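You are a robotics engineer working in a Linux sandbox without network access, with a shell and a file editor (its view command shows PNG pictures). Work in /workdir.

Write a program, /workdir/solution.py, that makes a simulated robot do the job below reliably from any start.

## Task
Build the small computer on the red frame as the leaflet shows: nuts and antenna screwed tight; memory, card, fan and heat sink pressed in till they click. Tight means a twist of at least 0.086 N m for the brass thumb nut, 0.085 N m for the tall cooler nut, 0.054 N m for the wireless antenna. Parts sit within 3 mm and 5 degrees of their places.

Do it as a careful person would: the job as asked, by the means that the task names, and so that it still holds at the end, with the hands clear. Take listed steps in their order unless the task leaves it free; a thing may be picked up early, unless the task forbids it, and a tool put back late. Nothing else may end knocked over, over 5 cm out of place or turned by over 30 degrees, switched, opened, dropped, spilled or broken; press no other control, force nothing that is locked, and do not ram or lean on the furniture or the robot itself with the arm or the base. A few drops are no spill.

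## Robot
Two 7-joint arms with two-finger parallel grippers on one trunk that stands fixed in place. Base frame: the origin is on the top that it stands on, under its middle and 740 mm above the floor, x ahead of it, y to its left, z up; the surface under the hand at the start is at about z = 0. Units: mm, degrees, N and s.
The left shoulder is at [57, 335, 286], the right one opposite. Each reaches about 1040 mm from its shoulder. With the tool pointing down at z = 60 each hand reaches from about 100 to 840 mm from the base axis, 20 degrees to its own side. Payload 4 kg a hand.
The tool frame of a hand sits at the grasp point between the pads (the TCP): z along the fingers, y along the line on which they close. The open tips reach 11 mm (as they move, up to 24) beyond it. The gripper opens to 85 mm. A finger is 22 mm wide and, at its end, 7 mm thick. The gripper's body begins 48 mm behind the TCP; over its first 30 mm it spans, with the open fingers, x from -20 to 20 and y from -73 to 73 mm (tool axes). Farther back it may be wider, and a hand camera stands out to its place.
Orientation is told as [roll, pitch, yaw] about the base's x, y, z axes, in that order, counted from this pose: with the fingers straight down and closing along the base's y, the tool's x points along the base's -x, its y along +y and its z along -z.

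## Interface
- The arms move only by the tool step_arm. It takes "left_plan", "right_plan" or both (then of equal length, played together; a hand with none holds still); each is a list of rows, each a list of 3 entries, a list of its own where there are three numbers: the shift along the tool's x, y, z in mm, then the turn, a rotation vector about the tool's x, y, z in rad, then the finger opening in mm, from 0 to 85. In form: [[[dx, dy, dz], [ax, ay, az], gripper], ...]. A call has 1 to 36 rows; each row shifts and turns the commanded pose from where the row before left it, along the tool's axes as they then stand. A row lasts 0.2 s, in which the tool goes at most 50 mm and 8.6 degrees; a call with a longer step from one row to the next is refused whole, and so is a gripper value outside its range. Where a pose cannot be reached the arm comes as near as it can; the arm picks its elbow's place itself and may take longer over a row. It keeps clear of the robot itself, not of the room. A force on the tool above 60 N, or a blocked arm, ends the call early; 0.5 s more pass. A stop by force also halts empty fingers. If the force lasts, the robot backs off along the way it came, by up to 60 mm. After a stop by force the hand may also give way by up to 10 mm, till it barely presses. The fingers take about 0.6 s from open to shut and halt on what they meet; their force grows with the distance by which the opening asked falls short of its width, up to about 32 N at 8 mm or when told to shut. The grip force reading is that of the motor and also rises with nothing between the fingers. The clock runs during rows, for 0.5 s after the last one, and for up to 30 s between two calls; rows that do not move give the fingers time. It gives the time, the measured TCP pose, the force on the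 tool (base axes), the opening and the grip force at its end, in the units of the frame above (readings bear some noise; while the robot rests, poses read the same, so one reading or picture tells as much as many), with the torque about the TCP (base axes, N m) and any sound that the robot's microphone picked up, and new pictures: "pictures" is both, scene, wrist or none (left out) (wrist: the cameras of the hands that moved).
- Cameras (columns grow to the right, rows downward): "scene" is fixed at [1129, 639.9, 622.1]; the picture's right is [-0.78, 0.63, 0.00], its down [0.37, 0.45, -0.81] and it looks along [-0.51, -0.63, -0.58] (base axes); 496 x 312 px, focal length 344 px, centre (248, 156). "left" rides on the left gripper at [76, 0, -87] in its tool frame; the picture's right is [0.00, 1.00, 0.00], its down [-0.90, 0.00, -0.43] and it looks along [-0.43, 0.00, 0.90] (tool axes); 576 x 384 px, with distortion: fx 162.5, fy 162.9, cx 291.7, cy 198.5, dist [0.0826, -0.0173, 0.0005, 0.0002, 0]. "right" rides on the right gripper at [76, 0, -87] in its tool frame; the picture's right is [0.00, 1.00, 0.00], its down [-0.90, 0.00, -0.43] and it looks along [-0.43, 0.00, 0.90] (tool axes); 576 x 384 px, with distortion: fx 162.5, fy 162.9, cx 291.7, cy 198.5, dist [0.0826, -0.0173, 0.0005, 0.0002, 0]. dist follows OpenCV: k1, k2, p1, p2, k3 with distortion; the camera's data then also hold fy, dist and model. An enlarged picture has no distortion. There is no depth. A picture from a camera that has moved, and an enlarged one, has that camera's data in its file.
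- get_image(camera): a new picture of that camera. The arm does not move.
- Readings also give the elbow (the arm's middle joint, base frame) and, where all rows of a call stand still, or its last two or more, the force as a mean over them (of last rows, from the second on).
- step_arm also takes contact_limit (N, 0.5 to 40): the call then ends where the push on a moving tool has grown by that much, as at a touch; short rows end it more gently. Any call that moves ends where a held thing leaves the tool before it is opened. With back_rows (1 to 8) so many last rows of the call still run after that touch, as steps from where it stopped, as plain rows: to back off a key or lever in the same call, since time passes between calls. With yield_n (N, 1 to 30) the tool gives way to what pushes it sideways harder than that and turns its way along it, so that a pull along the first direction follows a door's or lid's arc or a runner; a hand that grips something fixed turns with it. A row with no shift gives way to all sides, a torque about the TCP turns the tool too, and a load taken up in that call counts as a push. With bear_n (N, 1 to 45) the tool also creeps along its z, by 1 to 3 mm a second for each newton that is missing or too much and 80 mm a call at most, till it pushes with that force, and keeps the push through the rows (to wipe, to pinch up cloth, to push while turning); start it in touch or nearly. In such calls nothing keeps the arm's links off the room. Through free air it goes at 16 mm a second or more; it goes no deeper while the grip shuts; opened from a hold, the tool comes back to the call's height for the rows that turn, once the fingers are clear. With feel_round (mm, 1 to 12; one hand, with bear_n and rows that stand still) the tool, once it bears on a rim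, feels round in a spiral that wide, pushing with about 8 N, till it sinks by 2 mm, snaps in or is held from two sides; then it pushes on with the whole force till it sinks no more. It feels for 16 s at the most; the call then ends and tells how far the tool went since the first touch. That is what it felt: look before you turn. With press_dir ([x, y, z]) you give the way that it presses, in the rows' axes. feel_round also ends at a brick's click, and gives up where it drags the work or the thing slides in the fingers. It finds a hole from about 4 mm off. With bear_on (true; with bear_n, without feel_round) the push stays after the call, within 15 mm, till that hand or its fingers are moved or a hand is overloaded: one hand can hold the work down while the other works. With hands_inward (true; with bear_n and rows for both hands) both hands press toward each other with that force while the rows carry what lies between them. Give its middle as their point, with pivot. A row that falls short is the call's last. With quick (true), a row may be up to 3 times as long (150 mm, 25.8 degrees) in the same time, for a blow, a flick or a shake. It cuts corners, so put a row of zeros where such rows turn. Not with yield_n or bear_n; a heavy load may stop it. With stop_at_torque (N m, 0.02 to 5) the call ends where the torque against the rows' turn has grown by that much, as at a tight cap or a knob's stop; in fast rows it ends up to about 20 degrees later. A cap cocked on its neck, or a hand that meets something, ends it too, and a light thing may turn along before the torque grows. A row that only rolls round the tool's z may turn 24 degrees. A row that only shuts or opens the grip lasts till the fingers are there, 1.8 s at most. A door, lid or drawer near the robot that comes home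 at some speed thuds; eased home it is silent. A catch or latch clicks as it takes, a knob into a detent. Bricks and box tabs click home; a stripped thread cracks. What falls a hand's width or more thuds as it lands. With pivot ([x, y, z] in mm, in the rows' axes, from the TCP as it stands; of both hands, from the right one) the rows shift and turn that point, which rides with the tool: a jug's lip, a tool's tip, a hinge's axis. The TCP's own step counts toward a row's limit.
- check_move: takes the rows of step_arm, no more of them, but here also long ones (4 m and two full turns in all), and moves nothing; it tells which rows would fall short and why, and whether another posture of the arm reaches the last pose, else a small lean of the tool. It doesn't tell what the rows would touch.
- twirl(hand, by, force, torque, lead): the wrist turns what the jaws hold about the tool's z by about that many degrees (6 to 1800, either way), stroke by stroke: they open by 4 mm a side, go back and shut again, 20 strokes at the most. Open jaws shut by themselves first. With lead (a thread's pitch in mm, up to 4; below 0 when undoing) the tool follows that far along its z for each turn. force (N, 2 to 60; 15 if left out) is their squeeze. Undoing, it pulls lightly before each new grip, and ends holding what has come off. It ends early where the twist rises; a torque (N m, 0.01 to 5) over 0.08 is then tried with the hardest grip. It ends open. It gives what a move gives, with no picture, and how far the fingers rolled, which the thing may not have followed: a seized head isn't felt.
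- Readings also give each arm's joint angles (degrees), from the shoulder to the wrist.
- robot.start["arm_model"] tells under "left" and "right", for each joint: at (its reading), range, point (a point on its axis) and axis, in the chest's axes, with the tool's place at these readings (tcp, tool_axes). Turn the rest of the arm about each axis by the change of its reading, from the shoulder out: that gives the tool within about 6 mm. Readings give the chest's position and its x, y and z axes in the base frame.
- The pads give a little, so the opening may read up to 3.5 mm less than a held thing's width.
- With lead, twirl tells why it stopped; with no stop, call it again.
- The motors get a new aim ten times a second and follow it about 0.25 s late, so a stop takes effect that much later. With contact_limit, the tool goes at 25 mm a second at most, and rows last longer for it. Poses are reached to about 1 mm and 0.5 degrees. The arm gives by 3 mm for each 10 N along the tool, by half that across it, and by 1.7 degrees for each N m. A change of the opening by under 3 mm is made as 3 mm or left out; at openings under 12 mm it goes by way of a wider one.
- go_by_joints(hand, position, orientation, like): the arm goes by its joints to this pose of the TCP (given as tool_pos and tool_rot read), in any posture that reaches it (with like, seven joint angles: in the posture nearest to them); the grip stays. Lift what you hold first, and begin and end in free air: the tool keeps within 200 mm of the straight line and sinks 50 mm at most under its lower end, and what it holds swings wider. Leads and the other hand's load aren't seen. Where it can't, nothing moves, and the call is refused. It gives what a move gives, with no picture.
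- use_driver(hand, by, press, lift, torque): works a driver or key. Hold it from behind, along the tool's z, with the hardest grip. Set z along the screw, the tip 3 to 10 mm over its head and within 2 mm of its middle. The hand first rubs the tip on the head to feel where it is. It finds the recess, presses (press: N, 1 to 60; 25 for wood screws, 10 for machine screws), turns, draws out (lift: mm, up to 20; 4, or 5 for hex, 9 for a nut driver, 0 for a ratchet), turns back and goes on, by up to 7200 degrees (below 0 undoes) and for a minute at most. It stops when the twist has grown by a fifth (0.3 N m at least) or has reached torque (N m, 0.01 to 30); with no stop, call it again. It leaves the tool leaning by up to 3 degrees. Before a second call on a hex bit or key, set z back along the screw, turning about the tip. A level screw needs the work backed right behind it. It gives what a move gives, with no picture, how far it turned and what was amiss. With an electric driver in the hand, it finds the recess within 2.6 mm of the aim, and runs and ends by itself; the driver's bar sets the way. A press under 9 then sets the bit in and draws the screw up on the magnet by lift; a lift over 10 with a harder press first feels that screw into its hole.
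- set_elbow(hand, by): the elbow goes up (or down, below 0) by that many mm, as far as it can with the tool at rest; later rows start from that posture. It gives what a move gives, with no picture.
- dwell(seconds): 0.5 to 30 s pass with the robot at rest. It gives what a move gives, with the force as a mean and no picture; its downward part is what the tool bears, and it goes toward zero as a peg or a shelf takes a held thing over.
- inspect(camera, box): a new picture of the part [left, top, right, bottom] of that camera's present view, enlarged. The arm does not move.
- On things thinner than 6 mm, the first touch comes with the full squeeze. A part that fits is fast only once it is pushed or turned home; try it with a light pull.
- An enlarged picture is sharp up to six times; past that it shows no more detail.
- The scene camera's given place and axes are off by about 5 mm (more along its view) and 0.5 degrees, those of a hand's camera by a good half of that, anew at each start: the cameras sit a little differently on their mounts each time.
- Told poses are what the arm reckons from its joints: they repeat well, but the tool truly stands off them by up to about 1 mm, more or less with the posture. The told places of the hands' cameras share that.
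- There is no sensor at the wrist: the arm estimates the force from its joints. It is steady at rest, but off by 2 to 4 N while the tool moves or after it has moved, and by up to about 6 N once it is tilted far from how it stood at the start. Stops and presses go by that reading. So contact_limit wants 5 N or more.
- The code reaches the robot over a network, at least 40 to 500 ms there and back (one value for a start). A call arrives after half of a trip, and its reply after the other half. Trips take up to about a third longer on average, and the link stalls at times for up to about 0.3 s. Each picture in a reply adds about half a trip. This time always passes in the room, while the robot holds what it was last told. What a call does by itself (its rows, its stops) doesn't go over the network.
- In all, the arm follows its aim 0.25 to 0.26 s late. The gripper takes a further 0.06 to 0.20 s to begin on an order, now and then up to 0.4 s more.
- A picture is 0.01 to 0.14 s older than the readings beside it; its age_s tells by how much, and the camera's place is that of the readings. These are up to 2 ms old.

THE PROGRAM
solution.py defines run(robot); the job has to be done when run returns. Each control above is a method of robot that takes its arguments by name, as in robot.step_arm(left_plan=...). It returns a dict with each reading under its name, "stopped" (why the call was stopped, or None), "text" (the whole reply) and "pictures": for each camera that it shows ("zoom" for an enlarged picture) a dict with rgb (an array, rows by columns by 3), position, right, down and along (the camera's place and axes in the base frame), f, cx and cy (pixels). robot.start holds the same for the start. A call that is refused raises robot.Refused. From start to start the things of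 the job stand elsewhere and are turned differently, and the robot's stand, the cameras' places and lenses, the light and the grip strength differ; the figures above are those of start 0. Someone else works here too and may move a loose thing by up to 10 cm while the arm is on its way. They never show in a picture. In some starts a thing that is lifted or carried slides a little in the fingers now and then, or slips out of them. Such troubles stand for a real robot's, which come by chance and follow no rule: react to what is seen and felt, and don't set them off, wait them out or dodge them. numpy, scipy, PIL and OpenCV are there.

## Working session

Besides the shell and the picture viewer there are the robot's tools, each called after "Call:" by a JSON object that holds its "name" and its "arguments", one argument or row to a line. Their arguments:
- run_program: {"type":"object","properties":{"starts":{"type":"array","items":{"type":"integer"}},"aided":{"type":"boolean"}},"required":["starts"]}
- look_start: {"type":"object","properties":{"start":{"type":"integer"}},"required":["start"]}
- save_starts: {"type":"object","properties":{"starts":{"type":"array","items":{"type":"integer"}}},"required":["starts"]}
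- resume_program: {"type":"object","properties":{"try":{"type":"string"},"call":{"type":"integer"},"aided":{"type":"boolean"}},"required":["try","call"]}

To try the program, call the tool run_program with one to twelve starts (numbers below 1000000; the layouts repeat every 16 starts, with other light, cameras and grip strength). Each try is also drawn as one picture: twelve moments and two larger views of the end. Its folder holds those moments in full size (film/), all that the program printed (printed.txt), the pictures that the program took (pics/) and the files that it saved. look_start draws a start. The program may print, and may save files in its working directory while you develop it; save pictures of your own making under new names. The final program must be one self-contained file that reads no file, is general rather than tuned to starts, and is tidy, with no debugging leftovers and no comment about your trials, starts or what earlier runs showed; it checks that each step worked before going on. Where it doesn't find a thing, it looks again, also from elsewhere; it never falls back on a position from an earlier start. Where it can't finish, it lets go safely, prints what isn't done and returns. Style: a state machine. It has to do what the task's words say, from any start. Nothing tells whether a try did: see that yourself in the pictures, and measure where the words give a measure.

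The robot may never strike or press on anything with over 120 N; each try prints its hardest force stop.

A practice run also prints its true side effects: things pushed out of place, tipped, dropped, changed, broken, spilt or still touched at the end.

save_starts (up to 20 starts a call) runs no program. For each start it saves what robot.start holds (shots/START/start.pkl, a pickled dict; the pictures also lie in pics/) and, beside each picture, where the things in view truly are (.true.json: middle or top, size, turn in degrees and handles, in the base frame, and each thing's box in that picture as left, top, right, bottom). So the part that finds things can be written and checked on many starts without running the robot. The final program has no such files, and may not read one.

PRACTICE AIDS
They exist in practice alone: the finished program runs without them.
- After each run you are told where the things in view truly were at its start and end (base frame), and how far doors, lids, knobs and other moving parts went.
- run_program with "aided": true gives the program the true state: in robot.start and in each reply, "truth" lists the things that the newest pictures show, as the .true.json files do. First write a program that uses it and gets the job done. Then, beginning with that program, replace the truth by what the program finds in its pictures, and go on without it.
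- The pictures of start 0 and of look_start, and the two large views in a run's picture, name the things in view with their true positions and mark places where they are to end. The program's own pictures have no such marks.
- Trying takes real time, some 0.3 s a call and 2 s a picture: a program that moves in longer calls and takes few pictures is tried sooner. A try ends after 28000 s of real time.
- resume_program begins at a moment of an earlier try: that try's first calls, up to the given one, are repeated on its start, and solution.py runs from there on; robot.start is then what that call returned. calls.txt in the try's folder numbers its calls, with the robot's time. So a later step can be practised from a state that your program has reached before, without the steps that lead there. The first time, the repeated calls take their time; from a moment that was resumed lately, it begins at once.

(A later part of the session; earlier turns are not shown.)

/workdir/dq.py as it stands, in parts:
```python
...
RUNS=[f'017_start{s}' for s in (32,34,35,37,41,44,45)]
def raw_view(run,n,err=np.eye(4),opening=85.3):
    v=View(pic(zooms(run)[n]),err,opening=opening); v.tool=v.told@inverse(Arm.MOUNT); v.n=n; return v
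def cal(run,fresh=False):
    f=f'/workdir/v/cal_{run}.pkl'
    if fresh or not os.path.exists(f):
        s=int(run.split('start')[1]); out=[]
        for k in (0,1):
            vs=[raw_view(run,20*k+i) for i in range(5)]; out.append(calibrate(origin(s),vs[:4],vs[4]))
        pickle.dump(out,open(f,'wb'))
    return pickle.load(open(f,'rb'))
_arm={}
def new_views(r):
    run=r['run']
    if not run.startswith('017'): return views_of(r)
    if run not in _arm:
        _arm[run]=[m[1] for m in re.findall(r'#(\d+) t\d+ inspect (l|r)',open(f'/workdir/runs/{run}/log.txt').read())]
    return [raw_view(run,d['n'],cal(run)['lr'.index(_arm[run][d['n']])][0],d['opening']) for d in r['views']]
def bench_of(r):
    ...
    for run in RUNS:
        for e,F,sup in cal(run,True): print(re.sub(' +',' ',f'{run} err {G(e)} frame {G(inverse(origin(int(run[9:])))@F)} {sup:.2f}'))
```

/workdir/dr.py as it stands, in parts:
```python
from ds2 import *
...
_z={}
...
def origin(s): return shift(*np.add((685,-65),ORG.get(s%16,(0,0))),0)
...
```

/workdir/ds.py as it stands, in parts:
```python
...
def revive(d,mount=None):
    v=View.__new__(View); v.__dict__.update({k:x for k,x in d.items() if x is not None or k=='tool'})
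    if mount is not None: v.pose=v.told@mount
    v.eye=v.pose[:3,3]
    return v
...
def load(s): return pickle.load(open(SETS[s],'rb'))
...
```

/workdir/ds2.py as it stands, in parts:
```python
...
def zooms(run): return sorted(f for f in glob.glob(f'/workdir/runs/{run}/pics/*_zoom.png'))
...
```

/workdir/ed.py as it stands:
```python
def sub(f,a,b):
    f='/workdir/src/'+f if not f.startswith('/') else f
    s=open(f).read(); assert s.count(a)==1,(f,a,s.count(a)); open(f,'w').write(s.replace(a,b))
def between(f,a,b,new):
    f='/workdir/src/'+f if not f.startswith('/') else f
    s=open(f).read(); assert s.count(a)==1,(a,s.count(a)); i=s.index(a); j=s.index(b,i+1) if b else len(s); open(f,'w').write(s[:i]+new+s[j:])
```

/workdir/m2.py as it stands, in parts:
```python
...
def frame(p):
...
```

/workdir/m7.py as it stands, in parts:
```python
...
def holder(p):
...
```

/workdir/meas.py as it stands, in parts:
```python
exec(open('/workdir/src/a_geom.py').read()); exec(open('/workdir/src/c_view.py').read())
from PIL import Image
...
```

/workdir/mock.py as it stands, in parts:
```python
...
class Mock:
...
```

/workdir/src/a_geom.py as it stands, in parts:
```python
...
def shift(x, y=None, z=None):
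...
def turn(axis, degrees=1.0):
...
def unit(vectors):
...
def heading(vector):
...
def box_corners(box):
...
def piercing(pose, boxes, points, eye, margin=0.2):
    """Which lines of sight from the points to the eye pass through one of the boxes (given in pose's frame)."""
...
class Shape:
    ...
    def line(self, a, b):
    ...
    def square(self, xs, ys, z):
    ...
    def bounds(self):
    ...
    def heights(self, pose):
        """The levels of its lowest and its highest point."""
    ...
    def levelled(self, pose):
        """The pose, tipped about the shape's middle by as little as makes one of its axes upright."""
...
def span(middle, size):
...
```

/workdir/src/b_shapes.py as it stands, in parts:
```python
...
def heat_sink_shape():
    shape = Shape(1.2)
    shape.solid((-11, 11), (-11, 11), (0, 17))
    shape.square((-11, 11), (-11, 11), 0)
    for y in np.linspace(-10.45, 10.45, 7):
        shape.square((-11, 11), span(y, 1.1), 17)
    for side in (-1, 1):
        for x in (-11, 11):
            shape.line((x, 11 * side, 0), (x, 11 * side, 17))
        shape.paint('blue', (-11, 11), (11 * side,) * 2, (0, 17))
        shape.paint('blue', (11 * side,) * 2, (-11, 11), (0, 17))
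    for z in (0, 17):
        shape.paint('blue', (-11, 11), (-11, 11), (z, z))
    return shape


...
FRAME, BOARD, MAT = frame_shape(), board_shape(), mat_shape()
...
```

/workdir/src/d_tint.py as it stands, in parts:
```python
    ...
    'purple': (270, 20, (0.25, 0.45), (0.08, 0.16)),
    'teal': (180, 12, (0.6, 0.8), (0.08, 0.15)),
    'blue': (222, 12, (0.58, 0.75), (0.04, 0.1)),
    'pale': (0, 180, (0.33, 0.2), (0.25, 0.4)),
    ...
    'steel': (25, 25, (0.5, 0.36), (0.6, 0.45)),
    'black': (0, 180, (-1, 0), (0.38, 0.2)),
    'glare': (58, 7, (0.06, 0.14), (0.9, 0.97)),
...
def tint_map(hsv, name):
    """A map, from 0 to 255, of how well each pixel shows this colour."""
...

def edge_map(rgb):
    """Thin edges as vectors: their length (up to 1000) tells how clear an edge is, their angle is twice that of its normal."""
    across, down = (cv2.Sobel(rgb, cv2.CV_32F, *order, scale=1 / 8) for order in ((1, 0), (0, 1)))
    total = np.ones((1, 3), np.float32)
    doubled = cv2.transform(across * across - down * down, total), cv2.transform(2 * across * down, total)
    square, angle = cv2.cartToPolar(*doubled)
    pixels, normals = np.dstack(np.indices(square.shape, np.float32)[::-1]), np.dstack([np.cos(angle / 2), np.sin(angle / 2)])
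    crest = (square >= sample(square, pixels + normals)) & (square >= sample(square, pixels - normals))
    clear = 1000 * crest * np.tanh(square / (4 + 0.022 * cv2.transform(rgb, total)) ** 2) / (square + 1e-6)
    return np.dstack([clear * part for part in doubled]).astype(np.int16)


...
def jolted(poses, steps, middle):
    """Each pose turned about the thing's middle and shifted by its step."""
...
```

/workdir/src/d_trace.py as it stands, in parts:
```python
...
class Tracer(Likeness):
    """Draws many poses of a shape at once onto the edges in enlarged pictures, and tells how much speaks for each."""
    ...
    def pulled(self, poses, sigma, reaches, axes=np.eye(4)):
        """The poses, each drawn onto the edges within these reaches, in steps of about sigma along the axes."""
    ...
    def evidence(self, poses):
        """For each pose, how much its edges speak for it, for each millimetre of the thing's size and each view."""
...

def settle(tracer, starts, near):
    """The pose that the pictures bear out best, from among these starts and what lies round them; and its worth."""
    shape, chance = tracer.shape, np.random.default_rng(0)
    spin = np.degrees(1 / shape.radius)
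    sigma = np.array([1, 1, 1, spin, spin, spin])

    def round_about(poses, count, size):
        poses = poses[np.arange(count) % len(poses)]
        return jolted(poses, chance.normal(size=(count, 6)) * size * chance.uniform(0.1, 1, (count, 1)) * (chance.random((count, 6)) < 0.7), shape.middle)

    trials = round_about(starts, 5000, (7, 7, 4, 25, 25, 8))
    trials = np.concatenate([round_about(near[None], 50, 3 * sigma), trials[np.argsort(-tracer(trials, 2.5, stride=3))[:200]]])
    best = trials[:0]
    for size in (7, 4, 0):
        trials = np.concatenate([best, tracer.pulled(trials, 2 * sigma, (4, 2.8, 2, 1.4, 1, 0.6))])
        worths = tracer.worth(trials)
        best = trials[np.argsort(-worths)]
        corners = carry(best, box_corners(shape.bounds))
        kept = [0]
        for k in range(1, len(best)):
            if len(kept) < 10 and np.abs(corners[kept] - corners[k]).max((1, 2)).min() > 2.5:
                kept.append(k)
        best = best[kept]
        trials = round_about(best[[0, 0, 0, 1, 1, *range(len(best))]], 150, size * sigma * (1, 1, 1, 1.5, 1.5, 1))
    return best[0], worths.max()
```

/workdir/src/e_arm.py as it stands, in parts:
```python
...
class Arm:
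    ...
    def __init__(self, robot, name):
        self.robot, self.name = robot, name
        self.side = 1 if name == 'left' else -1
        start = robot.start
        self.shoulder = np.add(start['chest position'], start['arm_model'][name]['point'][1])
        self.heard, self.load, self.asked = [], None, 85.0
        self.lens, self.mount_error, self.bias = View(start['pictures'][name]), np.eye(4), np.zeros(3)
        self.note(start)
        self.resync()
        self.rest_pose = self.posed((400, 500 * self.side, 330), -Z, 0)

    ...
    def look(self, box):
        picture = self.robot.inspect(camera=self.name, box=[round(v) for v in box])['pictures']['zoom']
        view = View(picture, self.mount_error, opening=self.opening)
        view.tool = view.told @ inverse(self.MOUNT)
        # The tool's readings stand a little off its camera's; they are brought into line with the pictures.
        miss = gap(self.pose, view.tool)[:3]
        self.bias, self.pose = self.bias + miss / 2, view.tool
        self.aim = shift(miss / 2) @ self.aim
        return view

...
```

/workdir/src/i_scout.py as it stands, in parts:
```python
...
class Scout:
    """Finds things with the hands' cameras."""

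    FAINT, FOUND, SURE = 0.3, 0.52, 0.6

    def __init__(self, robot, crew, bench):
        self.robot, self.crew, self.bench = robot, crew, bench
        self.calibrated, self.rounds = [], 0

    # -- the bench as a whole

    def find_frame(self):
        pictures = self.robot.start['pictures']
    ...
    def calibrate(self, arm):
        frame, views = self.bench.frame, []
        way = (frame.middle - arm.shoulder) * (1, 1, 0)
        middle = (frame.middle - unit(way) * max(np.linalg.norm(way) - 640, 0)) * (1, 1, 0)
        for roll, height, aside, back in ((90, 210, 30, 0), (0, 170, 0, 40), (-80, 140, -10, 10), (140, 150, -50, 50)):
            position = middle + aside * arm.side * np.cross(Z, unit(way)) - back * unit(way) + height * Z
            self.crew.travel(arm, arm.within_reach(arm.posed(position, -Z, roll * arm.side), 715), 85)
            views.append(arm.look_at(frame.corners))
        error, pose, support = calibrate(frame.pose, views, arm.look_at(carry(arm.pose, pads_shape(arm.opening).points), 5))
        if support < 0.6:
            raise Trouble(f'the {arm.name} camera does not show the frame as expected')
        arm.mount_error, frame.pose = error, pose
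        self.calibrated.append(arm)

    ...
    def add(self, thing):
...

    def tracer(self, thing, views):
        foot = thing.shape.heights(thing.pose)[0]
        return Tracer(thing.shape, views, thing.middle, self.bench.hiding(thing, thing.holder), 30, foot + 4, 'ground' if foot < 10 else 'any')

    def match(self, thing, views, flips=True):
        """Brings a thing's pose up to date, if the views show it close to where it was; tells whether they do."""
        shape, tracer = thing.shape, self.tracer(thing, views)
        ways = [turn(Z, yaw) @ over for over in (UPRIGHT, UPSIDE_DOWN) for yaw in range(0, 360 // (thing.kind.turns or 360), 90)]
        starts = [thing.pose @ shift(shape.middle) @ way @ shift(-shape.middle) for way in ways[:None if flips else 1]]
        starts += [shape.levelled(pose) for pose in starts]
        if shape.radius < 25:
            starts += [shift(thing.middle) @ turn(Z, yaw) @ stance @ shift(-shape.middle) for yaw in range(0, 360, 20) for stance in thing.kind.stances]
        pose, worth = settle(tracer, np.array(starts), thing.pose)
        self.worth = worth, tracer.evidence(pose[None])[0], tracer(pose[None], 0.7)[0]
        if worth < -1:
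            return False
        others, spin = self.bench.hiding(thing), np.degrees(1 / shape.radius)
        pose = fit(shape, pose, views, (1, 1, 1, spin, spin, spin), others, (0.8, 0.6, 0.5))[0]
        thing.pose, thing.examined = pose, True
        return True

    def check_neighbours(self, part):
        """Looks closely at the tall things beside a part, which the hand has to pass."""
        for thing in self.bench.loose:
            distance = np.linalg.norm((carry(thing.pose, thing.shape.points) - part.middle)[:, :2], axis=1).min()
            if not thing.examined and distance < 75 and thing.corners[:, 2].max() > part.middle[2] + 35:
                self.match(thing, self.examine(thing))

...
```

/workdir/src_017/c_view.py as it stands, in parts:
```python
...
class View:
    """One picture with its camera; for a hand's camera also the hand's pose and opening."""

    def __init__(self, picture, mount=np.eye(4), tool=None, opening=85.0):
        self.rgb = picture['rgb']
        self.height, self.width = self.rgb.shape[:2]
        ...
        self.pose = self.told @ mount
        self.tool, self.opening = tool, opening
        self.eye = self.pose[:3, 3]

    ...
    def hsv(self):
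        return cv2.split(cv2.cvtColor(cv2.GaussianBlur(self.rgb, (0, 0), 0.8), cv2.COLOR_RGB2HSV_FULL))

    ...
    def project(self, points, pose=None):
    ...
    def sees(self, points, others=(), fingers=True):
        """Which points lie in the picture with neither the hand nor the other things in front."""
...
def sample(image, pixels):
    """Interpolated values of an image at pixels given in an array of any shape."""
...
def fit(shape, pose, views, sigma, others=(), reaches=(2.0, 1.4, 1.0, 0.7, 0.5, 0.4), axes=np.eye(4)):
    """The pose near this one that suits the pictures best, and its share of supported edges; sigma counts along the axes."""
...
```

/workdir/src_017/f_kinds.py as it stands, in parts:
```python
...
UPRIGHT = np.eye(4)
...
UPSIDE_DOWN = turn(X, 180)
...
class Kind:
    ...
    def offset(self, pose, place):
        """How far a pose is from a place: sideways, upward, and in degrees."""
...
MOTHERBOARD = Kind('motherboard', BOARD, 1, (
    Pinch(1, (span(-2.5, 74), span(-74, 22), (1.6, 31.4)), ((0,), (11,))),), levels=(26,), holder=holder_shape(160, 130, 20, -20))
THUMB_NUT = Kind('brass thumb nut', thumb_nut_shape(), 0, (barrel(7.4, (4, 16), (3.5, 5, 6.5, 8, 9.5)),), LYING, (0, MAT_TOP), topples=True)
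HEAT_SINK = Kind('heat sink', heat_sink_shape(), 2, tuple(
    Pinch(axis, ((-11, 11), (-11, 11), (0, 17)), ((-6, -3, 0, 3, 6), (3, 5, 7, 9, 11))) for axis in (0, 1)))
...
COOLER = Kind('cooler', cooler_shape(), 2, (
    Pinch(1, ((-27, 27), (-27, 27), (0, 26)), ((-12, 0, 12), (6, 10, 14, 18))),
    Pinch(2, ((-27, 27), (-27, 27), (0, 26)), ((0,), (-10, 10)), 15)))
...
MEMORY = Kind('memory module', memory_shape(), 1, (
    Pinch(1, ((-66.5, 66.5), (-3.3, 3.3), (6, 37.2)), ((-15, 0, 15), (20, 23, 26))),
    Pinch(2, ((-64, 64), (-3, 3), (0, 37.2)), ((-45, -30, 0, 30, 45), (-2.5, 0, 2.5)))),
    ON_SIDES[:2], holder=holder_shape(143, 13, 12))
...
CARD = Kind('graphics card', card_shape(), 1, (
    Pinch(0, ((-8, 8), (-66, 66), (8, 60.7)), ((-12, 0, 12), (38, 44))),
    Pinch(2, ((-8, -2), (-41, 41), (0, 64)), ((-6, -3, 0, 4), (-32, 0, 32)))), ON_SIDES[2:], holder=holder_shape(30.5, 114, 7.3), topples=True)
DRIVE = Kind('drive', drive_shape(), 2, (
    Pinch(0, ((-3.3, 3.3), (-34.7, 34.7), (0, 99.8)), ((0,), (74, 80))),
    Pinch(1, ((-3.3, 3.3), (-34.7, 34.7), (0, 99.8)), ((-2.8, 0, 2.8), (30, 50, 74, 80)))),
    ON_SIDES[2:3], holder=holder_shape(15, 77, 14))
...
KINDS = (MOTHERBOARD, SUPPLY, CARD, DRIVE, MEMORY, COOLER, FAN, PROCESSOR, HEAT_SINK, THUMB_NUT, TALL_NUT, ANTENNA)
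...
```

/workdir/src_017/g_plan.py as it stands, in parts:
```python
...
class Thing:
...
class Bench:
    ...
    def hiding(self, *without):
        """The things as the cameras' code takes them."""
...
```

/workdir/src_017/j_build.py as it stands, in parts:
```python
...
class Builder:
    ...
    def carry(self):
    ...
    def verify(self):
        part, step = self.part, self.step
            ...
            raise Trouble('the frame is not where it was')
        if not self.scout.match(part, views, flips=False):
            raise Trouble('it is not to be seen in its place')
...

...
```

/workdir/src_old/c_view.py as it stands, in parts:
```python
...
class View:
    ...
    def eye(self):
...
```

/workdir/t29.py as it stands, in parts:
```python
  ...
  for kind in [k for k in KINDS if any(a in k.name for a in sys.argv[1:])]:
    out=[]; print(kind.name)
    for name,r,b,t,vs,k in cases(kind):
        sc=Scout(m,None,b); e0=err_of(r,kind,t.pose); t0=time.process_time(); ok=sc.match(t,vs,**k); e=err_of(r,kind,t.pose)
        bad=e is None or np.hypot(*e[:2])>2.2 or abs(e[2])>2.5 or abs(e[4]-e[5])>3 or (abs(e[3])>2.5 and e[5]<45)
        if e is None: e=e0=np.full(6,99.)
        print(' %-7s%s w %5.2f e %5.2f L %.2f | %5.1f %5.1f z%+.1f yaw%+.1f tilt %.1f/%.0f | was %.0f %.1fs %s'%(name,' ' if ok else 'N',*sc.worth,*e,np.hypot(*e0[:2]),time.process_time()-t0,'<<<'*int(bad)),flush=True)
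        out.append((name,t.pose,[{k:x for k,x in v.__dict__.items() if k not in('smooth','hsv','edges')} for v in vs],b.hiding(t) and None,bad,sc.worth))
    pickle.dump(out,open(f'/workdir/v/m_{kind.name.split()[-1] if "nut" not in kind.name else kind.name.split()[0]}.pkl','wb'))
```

```bash
cd /workdir && export OMP_NUM_THREADS=1 && python3 - <<'E'
from ed import *
between('c_view.py','''    """One picture with its camera; for''',"        self.rgb = picture",'''    """One picture with its camera; for a hand's camera also the hand's pose and opening."""

    def __init__(self, picture, mount=np.eye(4), tones=None, tool=None, opening=85.0):
''')
sub('c_view.py',"self.tool, self.opening = tool, opening","self.tones, self.tool, self.opening = tones, tool, opening")
sub('c_view.py',"""        return cv2.split(cv2.cvtColor(cv2.GaussianBlur(self.rgb, (0, 0), 0.8), cv2.COLOR_RGB2HSV_FULL))""",
"""        rgb = cv2.GaussianBlur(self.rgb, (0, 0), 0.8)
        return cv2.split(cv2.cvtColor(rgb if self.tones is None else cv2.LUT(rgb, self.tones), cv2.COLOR_RGB2HSV_FULL))""")
sub('d_tint.py',"def edge_map(rgb):",'''def tone_curves(views):
    """The table that gives the red frame and the blue mat in a camera's pictures their usual colours."""
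    usual = np.log([(197, 62, 43), (99, 151, 184)])
    shown = np.log([np.percentile(np.vstack([view.rgb[tint_map(view.hsv, name) > 100] for view in views] + [np.exp(colour)]), 65, axis=0) + 0.5
                    for name, colour in zip(('red', 'mat'), usual)])
    gamma = np.clip((shown[0] - shown[1]) @ (usual[0] - usual[1]) / ((shown[0] - shown[1]) ** 2).sum(), 0.75, 1.45)
    gains = np.exp((usual - gamma * shown).mean(0))
    return np.uint8(np.clip(gains * np.arange(256)[:, None, None] ** gamma, 0, 255))


def edge_map(rgb):''')
sub('e_arm.py',"""        self.lens, self.mount_error, self.bias = View(start['pictures'][name]), np.eye(4), np.zeros(3)
""","""        self.lens, self.mount_error, self.tones = View(start['pictures'][name]), np.eye(4), None
        self.anchor, self.bias = np.zeros((2, 3))       # added to the places told of the camera and of the tool
""")
sub('e_arm.py',"""        view = View(picture, self.mount_error, opening=self.opening)
""","""        view = View({**picture, 'position': picture['position'] + self.anchor}, self.mount_error, self.tones, opening=self.opening)
""")
sub('i_scout.py',"""        arm.mount_error, frame.pose = error, pose
""","""        # Both arms are made to agree on where the frame is, and that it stands on the table.
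        if not self.calibrated:
            frame.pose = shift(*pose[:2, 3], 0) @ turn(Z, heading(pose[:3, 0]))
        arm.anchor = arm.bias = frame.middle - carry(pose, FRAME.middle)
        arm.mount_error, arm.tones = error, tone_curves(views)
""")
between('d_trace.py',"def settle(",None,'''def settle(tracer, pose, ways, starts):
    """The pose that the pictures bear out best, and its worth: near this one, turned in one of these ways, or near the other starts."""
    shape, chance = tracer.shape, np.random.default_rng(0)
    spin = np.degrees(1 / shape.radius)
    sigma, ways = np.array([1, 1, 1, spin, spin, spin]), shift(shape.middle) @ ways @ shift(-shape.middle)

    def round_about(poses, count, size):
        steps = chance.normal(size=(count, 6)) * size * chance.uniform(0.1, 1, (count, 1)) * (chance.random((count, 6)) < 0.7)
        return jolted(poses[np.arange(count) % len(poses)], steps, shape.middle)

    trials = round_about(np.array([*(pose @ ways), *(shape.levelled(pose) @ ways), *starts]), 5000, (8, 8, 4, 25, 25, 8))
    trials, best = np.concatenate([round_about(pose[None], 50, 3 * sigma), trials[np.argsort(-tracer(trials, 2.5, stride=3))[:200]]]), []
    for rounds in range(1, 7):
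        trials = np.array([*best, *tracer.pulled(trials, 2 * sigma, (4, 2.8, 2, 1.4, 1, 0.6))])
        worths = tracer.worth(trials) - 0.04 * (1 - trials[:, 2, 2])
        corners, free, best = carry(trials, box_corners(shape.bounds)), worths.copy(), []
        while len(best) < 10 and np.isfinite(free).any():
            best.append(trials[free.argmax()])
            free[np.abs(corners - corners[free.argmax()]).max((1, 2)) < 2.5] = -np.inf
        if rounds >= 3 and worths.max() < worths[0] + 0.03:
            break
        trials = np.concatenate([round_about(np.array(best[:1] * 3 + best[:3] + best), 140, 6 * sigma * (1, 1, 1, 1.5, 1.5, 1)),
                                 round_about(best[0] @ ways, 50, 4 * sigma)])
    return best[0], worths.max()
''')
between('i_scout.py',"    def tracer(self, thing, views):","    def check_neighbours",'''    def tracer(self, thing, views):
        foot = thing.shape.heights(thing.pose)[0]
        return Tracer(thing.shape, views, thing.middle, self.bench.hiding(thing, thing.holder), 30, foot + 4, 'ground' if foot < 10 else 'any')

    def match(self, thing, views):
        """Brings a thing's pose up to date, if the views show it close to where it was; tells whether they do."""
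        shape, kind, starts = thing.shape, thing.kind, []
        ways = np.array([turn(Z, yaw) @ over for over in (UPRIGHT, UPSIDE_DOWN) for yaw in range(0, 360 // (kind.turns or 360), 90)])
        if shape.radius < 25:
            starts = [shift(thing.middle) @ turn(Z, yaw) @ stance @ shift(-shape.middle) for yaw in range(0, 360, 20) for stance in kind.stances]
        tracer = self.tracer(thing, views)
        pose, worth = settle(tracer, thing.pose, ways, starts)
        self.worth = worth, tracer.evidence(pose[None])[0], tracer(pose[None], 0.7)[0]
        if worth < self.BORNE_OUT:
            return False
        others, spin, corners = self.bench.hiding(thing), np.degrees(1 / shape.radius), box_corners(shape.bounds)
        pose = fit(shape, pose, views, (1, 1, 1, spin, spin, spin), others, (0.8, 0.6, 0.5))[0]
        if np.abs(carry(pose, corners) - carry(shape.levelled(pose), corners)).max() < 1.3 - shape.radius ** -1 * 8:
            pose = fit(shape, shape.levelled(pose), views, (1, 1, 1, 0.01, 0.01, spin), others, (0.8, 0.6, 0.5))[0]
        if thing.holder and not thing.examined and pose[2, 2] > 0.99:
            thing.holder.pose = pose
        thing.pose, thing.examined = pose, True
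        return True

''')
sub('i_scout.py',"    FAINT, FOUND, SURE = 0.3, 0.52, 0.6\n","    FAINT, SURE = 0.3, 0.6      # likeness, from afar\n    BORNE_OUT = 0.22            # worth, from close by\n")
sub('j_build.py',"self.scout.match(part, views, flips=False)","self.scout.match(part, views)")
sub('/workdir/dq.py',"""def raw_view(run,n,err=np.eye(4),opening=85.3):
    v=View(pic(zooms(run)[n]),err,opening=opening)""","""def raw_view(run,n,err=np.eye(4),opening=85.3,tones=None,anchor=0):
    p=pic(zooms(run)[n]); p['position']=np.add(p['position'],anchor); v=View(p,err,tones,opening=opening)""")
sub('/workdir/dq.py',"out.append(calibrate(origin(s),vs[:4],vs[4]))","c=calibrate(origin(s),vs[:4],vs[4]); out.append((*c,tone_curves(vs[:4]),carry(origin(s),FRAME.middle)-carry(c[1],FRAME.middle)))")
sub('/workdir/dq.py',"""    return [raw_view(run,d['n'],cal(run)['lr'.index(_arm[run][d['n']])][0],d['opening']) for d in r['views']]""","""    cs=[cal(run)['lr'.index(_arm[run][d['n']])] for d in r['views']]
    return [raw_view(run,d['n'],c[0],d['opening'],*c[3:]) for d,c in zip(r['views'],cs)]""")
sub('/workdir/dq.py',"for e,F,sup in cal(run,True)","for e,F,sup,*_ in cal(run,True)")
sub('/workdir/ds.py',"v=View.__new__(View); v.__dict__","v=View.__new__(View); v.tones=None; v.__dict__")
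sub('/workdir/t29.py',"ok=sc.match(t,vs,**k)","ok=sc.match(t,vs)")
sub('/workdir/t29.py',"""        print(' %-7s%s w""","""        Z_.append((name,e[2],sc.worth[0],bad))
        if bad or not ok or sc.worth[0]<.4 or abs(e[4]-e[5])>.9: print(' %-7s%s w""")
sub('/workdir/t29.py',"out=[]; print(kind.name)","out=[]; Z_=[]")
sub('/workdir/t29.py',"    pickle.dump(out,","""    g=[z for z in Z_ if not z[3]]; zz=[z[1] for z in g if z[0][0]!='c']; print(kind.name,len(g),'good; worth %.2f..%.2f z %.1f +- %.1f'%(min(z[2] for z in g),max(z[2] for z in g),np.mean(zz),np.std(zz)))
    pickle.dump(out,""")
sub('/workdir/t29.py',"abs(e[2])>2.5 or","(abs(e[2])>2.5 and not(kind.turns==0 and e[5]>20)) or")
E
python3 dq.py >/dev/null; (python3 t29.py thumb sink proc cooler fan antenna > v/o1.txt 2>&1 &  python3 t29.py mother supply card drive memory > v/o2.txt 2>&1; wait); cat v/o1.txt v/o2.txt
```

```text
 35:93  N w -0.61 e -0.04 L 0.25 | -90.0  26.8 z-2.1 yaw+6.9 tilt 5.0/0 | was 94 1.5s <<<
 41:71  N w  0.02 e -0.01 L 0.70 |  -3.0 -16.7 z+11.5 yaw+0.3 tilt 0.1/43 | was 17 1.0s <<<
 41:74  N w  0.10 e  0.05 L 0.74 |  -2.5 -14.4 z+13.5 yaw-4.2 tilt 0.0/43 | was 15 1.0s <<<
cooler 11 good; worth 0.62..1.16 z -0.4 +- 0.3
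fan 4 good; worth 1.09..1.37 z -0.2 +- 0.1
processor 12 good; worth 0.65..0.97 z 0.0 +- 0.4
heat sink 9 good; worth 0.93..1.39 z -0.5 +- 0.5
 32:48  N w -0.56 e -0.25 L 0.34 |  17.3 -80.9 z-1.2 yaw+0.0 tilt 3.0/0 | was 83 2.3s <<<
 34:48  N w -0.15 e  0.05 L 0.45 |  10.1 -436.4 z+6.8 yaw+0.0 tilt 116.6/90 | was 437 1.3s <<<
 45:42    w  0.31 e  0.34 L 0.60 |  -0.5  -0.5 z+6.5 yaw+0.0 tilt 91.7/90 | was 1 0.9s 
 45:58    w  0.37 e  0.44 L 0.61 |  -0.1  -0.1 z+2.3 yaw+0.0 tilt 90.4/90 | was 2 0.9s 
 45:61    w  0.39 e  0.45 L 0.62 |   0.0   0.0 z+2.6 yaw+0.0 tilt 90.4/90 | was 2 0.8s 
 45:64    w  0.39 e  0.43 L 0.62 |  -0.1  -0.0 z+2.6 yaw+0.0 tilt 90.5/90 | was 2 1.0s 
 45:67    w  0.34 e  0.40 L 0.61 |  -0.1  -0.1 z+1.9 yaw+0.0 tilt 90.3/90 | was 3 0.8s 
 45:70    w  0.39 e  0.47 L 0.61 |  -0.0  -0.5 z+3.0 yaw+0.0 tilt 90.0/90 | was 3 0.9s 
brass thumb nut 18 good; worth 0.31..1.11 z 2.0 +- 1.8
tall cooler nut 10 good; worth 0.63..0.70 z -0.1 +- 0.1
 34:123 N w  0.03 e -0.03 L 0.66 |  54.0  35.2 z+51.9 yaw+0.0 tilt 0.3/81 | was 64 1.6s <<<
antenna 7 good; worth 0.49..0.68 z -0.3 +- 0.7
motherboard 18 good; worth 0.78..1.23 z -0.1 +- 0.5
 44:100 N w  0.05 e  0.18 L 0.47 |   0.2  -0.6 z-3.5 yaw-0.2 tilt 3.2/0 | was 1 0.7s <<<
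power supply 13 good; worth 0.59..0.99 z -0.7 +- 0.2
 34:42  N w  0.00 e  0.15 L 0.49 | 189.2 356.1 z-5.9 yaw+177.0 tilt 0.9/90 | was 403 1.1s <<<
 34:44  N w -0.13 e  0.05 L 0.44 |  25.7 112.6 z-4.4 yaw+83.7 tilt 8.9/90 | was 116 1.1s <<<
 34:102   w  0.23 e  0.13 L 0.68 | 157.5 143.6 z-8.8 yaw-1.8 tilt 8.6/90 | was 209 1.1s <<<
 34:104 N w  0.07 e  0.07 L 0.66 | 153.4 147.4 z+15.3 yaw-3.7 tilt 0.0/90 | was 213 0.9s <<<
 34:107 N w -0.08 e -0.01 L 0.62 | 158.1 147.6 z+17.5 yaw-3.7 tilt 0.0/90 | was 216 0.9s <<<
 37:48    w  0.32 e  0.47 L 0.47 |   0.5  -0.2 z+1.3 yaw+0.1 tilt 5.0/6 | was 0 1.0s 
graphics card 6 good; worth 0.32..0.94 z 0.3 +- 0.6
 34:46  N w -0.14 e -0.11 L 0.57 |   5.3  16.2 z-7.7 yaw-24.8 tilt 7.1/0 | was 17 1.3s <<<
 37:75    w  0.37 e  0.26 L 0.73 |   0.4  -0.2 z-0.9 yaw-0.0 tilt 0.0/0 | was 1 0.9s 
drive 22 good; worth 0.37..0.73 z -0.8 +- 0.6
 c1       w  0.38 e  0.34 L 0.63 |  -0.5   0.2 z-3.9 yaw-0.0 tilt 0.0/0 | was 4 0.9s <<<
 c2       w  0.45 e  0.33 L 0.70 |  -0.1   0.3 z-2.8 yaw-0.3 tilt 1.1/0 | was 0 0.9s <<<
 c3       w  0.38 e  0.32 L 0.65 |   0.0  -0.1 z-1.8 yaw-0.1 tilt 0.0/0 | was 4 0.9s 
 c4       w  0.44 e  0.33 L 0.70 |  -0.1   0.2 z-2.4 yaw-0.4 tilt 1.4/0 | was 3 0.8s 
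 c5       w  0.37 e  0.32 L 0.62 |  -0.2  -0.4 z-2.8 yaw-0.4 tilt 2.6/0 | was 1 0.8s <<<
 c7       w  0.37 e  0.31 L 0.66 |   0.5   0.2 z-0.4 yaw+0.1 tilt 0.0/0 | was 1 0.9s 
memory module 9 good; worth 0.37..0.53 z -0.0 +- 0.7
```

```bash
cd /workdir && export OMP_NUM_THREADS=1 && cat > t36.py <<'E'
from dq import *
# tint statistics at matched poses (tone-corrected views only)
for f in sorted(glob.glob('v/m_*.pkl')):
    key=f[4:-4]; kind=next(k for k in KINDS if key==(k.name.split()[-1] if 'nut' not in k.name else k.name.split()[0])); sh=kind.shape; acc={}
    for name,T,vs,_,bad,w in pickle.load(open(f,'rb')):
        if bad or w[0]<.28 or name[0]=='c': continue
        for v in map(revive,vs):
            sp=carry(T,sh.spots); ok=v.sees(sp)&~piercing(T,sh.solids,sp,v.eye); px=v.project(sp)
            for n in sh.palette:
                c=ok&(np.array(sh.tints)==n)
                if c.any(): acc.setdefault(n,[]).append((sample(np.dstack(v.hsv),px[c])*(1.41,1/255,1/255),sample(tint_map(v.hsv,n),px[c]).mean()/255))
    for n,a in acc.items():
        h=np.vstack([x[0] for x in a]); q=np.percentile(h,(10,50,90),axis=0); s=[x[1] for x in a]
        print('%-8s %-7s H %3.0f %3.0f %3.0f S %.2f %.2f %.2f V %.2f %.2f %.2f | score min %.2f med %.2f'%(key[:8],n,*q.T.ravel(),min(s),np.median(s)))
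E
python3 t36.py
cat > t37.py <<'E'
from dq import *
# basin test: prior displaced
rng=np.random.default_rng(int(sys.argv[1])); m=Mock(0); tot=[]
for f in sorted(glob.glob('v/m_*.pkl')):
    key=f[4:-4]; kind=next(k for k in KINDS if key==(k.name.split()[-1] if 'nut' not in k.name else k.name.split()[0])); sh=kind.shape; line=''
    if kind is MOTHERBOARD: continue
    cs=[c for c in pickle.load(open(f,'rb')) if not c[4] and c[5][0]>.28 and c[0][0]!='c']
    for name,T,vs,_,bad,w in [cs[i] for i in rng.integers(len(cs),size=5)]:
        d=np.r_[unit(rng.normal(size=3)*(1,1,.5))*14,unit(rng.normal(size=3))*min(35,np.degrees(22/sh.radius))]
        t=Thing(sh,jolted(T[None],d[None],sh.middle)[0],kind); sc=Scout(m,None,Bench()); sc.tracer=lambda t,vs,foot=sh.heights(T)[0]:Tracer(sh,vs,t.middle,[],30,foot+4,'ground' if foot<10 else 'any')
        t0=time.process_time(); ok=sc.match(t,[revive(v) for v in vs]); o=kind.offset(t.pose,T); good=ok and o[0]<2 and o[2]<4
        tot.append((good,ok and not good,time.process_time()-t0)); line+=' '+('ok' if good else name+('WRONG%.2f/%.2f'%(sc.worth[0],w[0]) if ok else 'miss'))
    if line.count('ok')<5: print(key,line,flush=True)
print('good, wrong, time',np.mean(tot,0))
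E
(python3 t37.py 1 > v/o1.txt 2>&1 &  python3 t37.py 2 > v/o2.txt 2>&1; wait); cat v/o1.txt v/o2.txt
```

```text
antenna  black   H  28 209 242 S 0.08 0.37 0.66 V 0.06 0.17 0.35 | score min 0.63 med 0.86
brass    black   H   6  27  44 S 0.61 0.96 1.00 V 0.06 0.16 0.81 | score min 0.00 med 0.88
brass    brass   H  30  37  47 S 0.43 0.85 0.94 V 0.42 0.60 0.93 | score min 0.43 med 0.74
brass    olive   H  30  35  61 S 0.52 0.89 0.95 V 0.27 0.60 0.93 | score min 0.55 med 0.88
card     black   H  21 183 317 S 0.05 0.11 0.35 V 0.08 0.20 0.31 | score min 0.37 med 0.77
card     brass   H  37  42  51 S 0.26 0.74 0.88 V 0.49 0.69 0.78 | score min 0.02 med 0.65
card     pale    H  28 192 209 S 0.01 0.05 0.12 V 0.59 0.83 1.00 | score min 0.99 med 1.00
cooler   black   H  28 118 214 S 0.13 0.30 0.53 V 0.05 0.12 0.25 | score min 0.47 med 1.00
cooler   copper  H   6  17  24 S 0.53 0.82 0.99 V 0.09 0.33 0.74 | score min 0.65 med 0.88
cooler   pale    H   8  18 286 S 0.03 0.07 0.16 V 0.41 0.60 0.89 | score min 0.89 med 0.97
drive    grey    H  20 210 224 S 0.07 0.13 0.21 V 0.42 0.52 0.68 | score min 0.03 med 1.00
drive    teal    H 178 182 200 S 0.36 0.99 1.00 V 0.18 0.45 0.66 | score min 0.61 med 0.69
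fan      black   H   0  31 242 S 0.08 0.20 0.55 V 0.02 0.08 0.23 | score min 0.91 med 0.94
fan      pale    H  19  34 344 S 0.02 0.03 0.04 V 0.81 0.84 0.86 | score min 1.00 med 1.00
module   orange  H  17  23  30 S 0.63 0.73 0.86 V 0.42 0.77 0.87 | score min 0.49 med 0.75
module   purple  H 251 275 280 S 0.39 0.64 0.82 V 0.20 0.44 0.72 | score min 0.62 med 0.86
motherbo black   H  46 210 272 S 0.03 0.07 0.13 V 0.11 0.18 0.25 | score min 0.62 med 0.97
motherbo green   H 117 138 145 S 0.24 0.79 0.99 V 0.17 0.35 0.49 | score min 0.56 med 0.88
motherbo pale    H  24  55 202 S 0.02 0.05 0.11 V 0.75 0.86 0.96 | score min 0.93 med 0.94
processo brass   H  38  39  44 S 0.69 0.83 0.91 V 0.84 0.89 0.96 | score min 0.32 med 1.00
processo green   H 107 133 140 S 0.29 0.59 0.82 V 0.15 0.22 0.35 | score min 0.51 med 0.96
processo steel   H  23  28 125 S 0.04 0.15 0.25 V 0.37 0.50 0.95 | score min 0.83 med 1.00
sink     blue    H 188 219 237 S 0.40 0.93 1.00 V 0.03 0.22 0.51 | score min 0.31 med 0.62
supply   grey    H  36 219 250 S 0.02 0.04 0.09 V 0.20 0.57 0.76 | score min 0.98 med 1.00
supply   pale    H 216 223 241 S 0.03 0.04 0.09 V 0.64 0.72 0.76 | score min 1.00 med 1.00
tall     steel   H   0  16 221 S 0.02 0.05 0.13 V 0.51 0.65 1.00 | score min 1.00 med 1.00
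card  37:55miss ok ok 41:96WRONG0.44/0.76 ok
module  ok ok ok 34:70miss ok
sink  35:60WRONG0.58/0.96 ok 35:63WRONG0.79/0.93 35:48WRONG1.11/1.16 ok
good, wrong, time [0.89 0.07 0.98]
card  ok ok ok 37:55WRONG0.34/0.61 ok
drive  ok ok ok 44:50miss ok
sink  44:40WRONG0.66/1.12 35:63WRONG0.66/0.93 35:63WRONG0.82/0.93 ok 35:60WRONG0.66/0.96
good, wrong, time [0.89 0.09 1.03]
```

```bash
cd /workdir && export OMP_NUM_THREADS=1 && python3 - <<'E'
from ed import *
sub('/workdir/t37.py',"('WRONG%.2f/%.2f'%(sc.worth[0],w[0])","('WRONG%.2f/%.2f(%.0f %.0f %.0f°)'%(sc.worth[0],w[0],*o)")
sub('/workdir/t37.py',"if kind is MOTHERBOARD: continue","if kind not in(CARD,HEAT_SINK,MEMORY,DRIVE,COOLER,THUMB_NUT): continue")
sub('/workdir/t37.py',"size=5)]","size=8)]")
sub('/workdir/t37.py',"line.count('ok')<5: print(key,line,","line.count('ok')<8: print(key,line.replace(' ok',''),")
sub('d_tint.py',"'black': (0, 180, (-1, 0), (0.38, 0.2))","'black': (0, 180, (-1, 0), (0.42, 0.26))")
sub('d_tint.py',"'blue': (222, 12, (0.58, 0.75), (0.04, 0.1))","'blue': (222, 12, (0.55, 0.72), (0.0, 0.05))")
sub('d_tint.py',"'teal': (180, 12, (0.6, 0.8), (0.08, 0.15))","'teal': (181, 12, (0.55, 0.75), (0.05, 0.12))")
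E
(python3 t37.py 1 > v/o1.txt 2>&1 &  python3 t37.py 2 > v/o2.txt 2>&1; wait); cat v/o1.txt v/o2.txt
```

```text
brass  45:42miss
card  37:55WRONG0.25/0.61(4 -1 180°) 44:110WRONG0.33/0.78(0 71 180°) 37:55WRONG0.46/0.61(7 1 6°)
sink  35:60WRONG0.79/0.96(10 10 111°) 35:63WRONG0.64/0.93(4 4 81°) 35:48WRONG0.69/1.16(9 3 131°) 35:48WRONG0.69/1.16(9 3 131°)
good, wrong, time [0.83 0.15 1.  ]
cooler  41:85miss
module  34:70WRONG0.44/0.53(8 2 13°)
sink  35:63WRONG0.67/0.93(10 9 109°) 35:54WRONG1.29/1.32(8 -1 108°) 35:60WRONG0.64/0.96(4 5 116°) 35:63WRONG0.71/0.93(4 -1 107°) 35:60WRONG0.68/0.96(3 5 108°) 35:54WRONG1.27/1.32(8 -4 108°)
good, wrong, time [0.83 0.15 1.  ]
```

```bash
cd /workdir && export OMP_NUM_THREADS=1 && python3 - <<'E'
from ed import *
sub('b_shapes.py',"""        shape.square((-11, 11), span(y, 1.1), 17)
    for side in (-1, 1):
        for x in (-11, 11):
            shape.line((x, 11 * side, 0), (x, 11 * side, 17))
""","""        shape.square((-11, 11), span(y, 1.1), 17)
        for x, face in itertools.product((-11, 11), span(y, 1.1)):
            shape.line((x, face, 0 if abs(face) > 10.5 else 8), (x, face, 17))
    for side in (-1, 1):
""")
between('d_trace.py',"    trials = round_about(np.array([*(pose","        trials = np.array([*best","""    def likely(poses, count):
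        trials = round_about(np.array(poses), 25 * count, (8, 8, 4, 25, 25, 8))
        return list(trials[np.argsort(-tracer(trials, 2.5, stride=3))[:count]])

    trials, best = [*round_about(pose[None], 60, 5 * sigma), *likely([*(pose @ ways), *(shape.levelled(pose) @ ways)], 200)], []
    trials = np.array(trials + (likely(starts, 100) if starts else []))
    for rounds in range(1, 8):
""")
sub('d_trace.py',"tracer.worth(trials) - 0.04 * (1 - trials[:, 2, 2])","tracer.worth(trials) - 0.05 * (1 - trials[:, 2, 2])")
sub('d_trace.py',"if rounds >= 3 and","if rounds >= 4 and")
sub('d_trace.py',"best[:3] + best), 140,","best[:3] + best), 180,")
sub('d_trace.py',"len(best) < 10 and","len(best) < 14 and")
sub('d_trace.py',".max((1, 2)) < 2.5]",".max((1, 2)) < 2 + 0.3 * len(best)]")
sub('d_trace.py',"carry(trials, box_corners(shape.bounds)), worths.copy(), []","carry(trials, landmarks), worths.copy(), []")
sub('d_trace.py',"    def round_about(","    landmarks = shape.bounds[:, 2:] * Z if shape.rods and not shape.rods[0][0] else box_corners(shape.bounds)\n\n    def round_about(")
E
(python3 t37.py 1 > v/o1.txt 2>&1 &  python3 t37.py 2 > v/o2.txt 2>&1; wait); cat v/o1.txt v/o2.txt; python3 t29.py sink cooler | cut -c1-100
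```

```text
card  37:55WRONG0.25/0.61(4 -1 180°)
cooler  35:103miss 41:92miss
module  34:70WRONG0.23/0.53(4 -12 12°) 34:70WRONG0.42/0.53(7 1 11°)
sink  44:40WRONG0.89/1.12(5 -5 82°) 35:60WRONG1.05/0.96(5 -15 113°) 44:40WRONG0.95/1.12(5 -5 82°)
good, wrong, time [0.83 0.12 1.17]
module  34:70miss
sink  35:54WRONG1.39/1.32(3 12 107°) 35:63WRONG0.87/0.93(5 -15 113°)
good, wrong, time [0.94 0.04 1.13]
 35:93  N w -0.54 e  0.04 L 0.26 | -90.0  26.8 z-2.1 yaw+6.9 tilt 5.0/0 | was 94 1.5s <<<
 41:71  N w -0.03 e -0.04 L 0.71 |  -3.0 -16.7 z+11.5 yaw+0.3 tilt 0.1/43 | was 17 0.9s <<<
 41:74  N w  0.09 e  0.04 L 0.74 |  -2.5 -14.4 z+13.5 yaw-4.2 tilt 0.0/43 | was 15 1.0s <<<
cooler 11 good; worth 0.65..1.16 z -0.4 +- 0.3
heat sink 9 good; worth 1.03..1.55 z -0.5 +- 0.5
tall cooler nut 10 good; worth 0.64..0.69 z -0.1 +- 0.1
```

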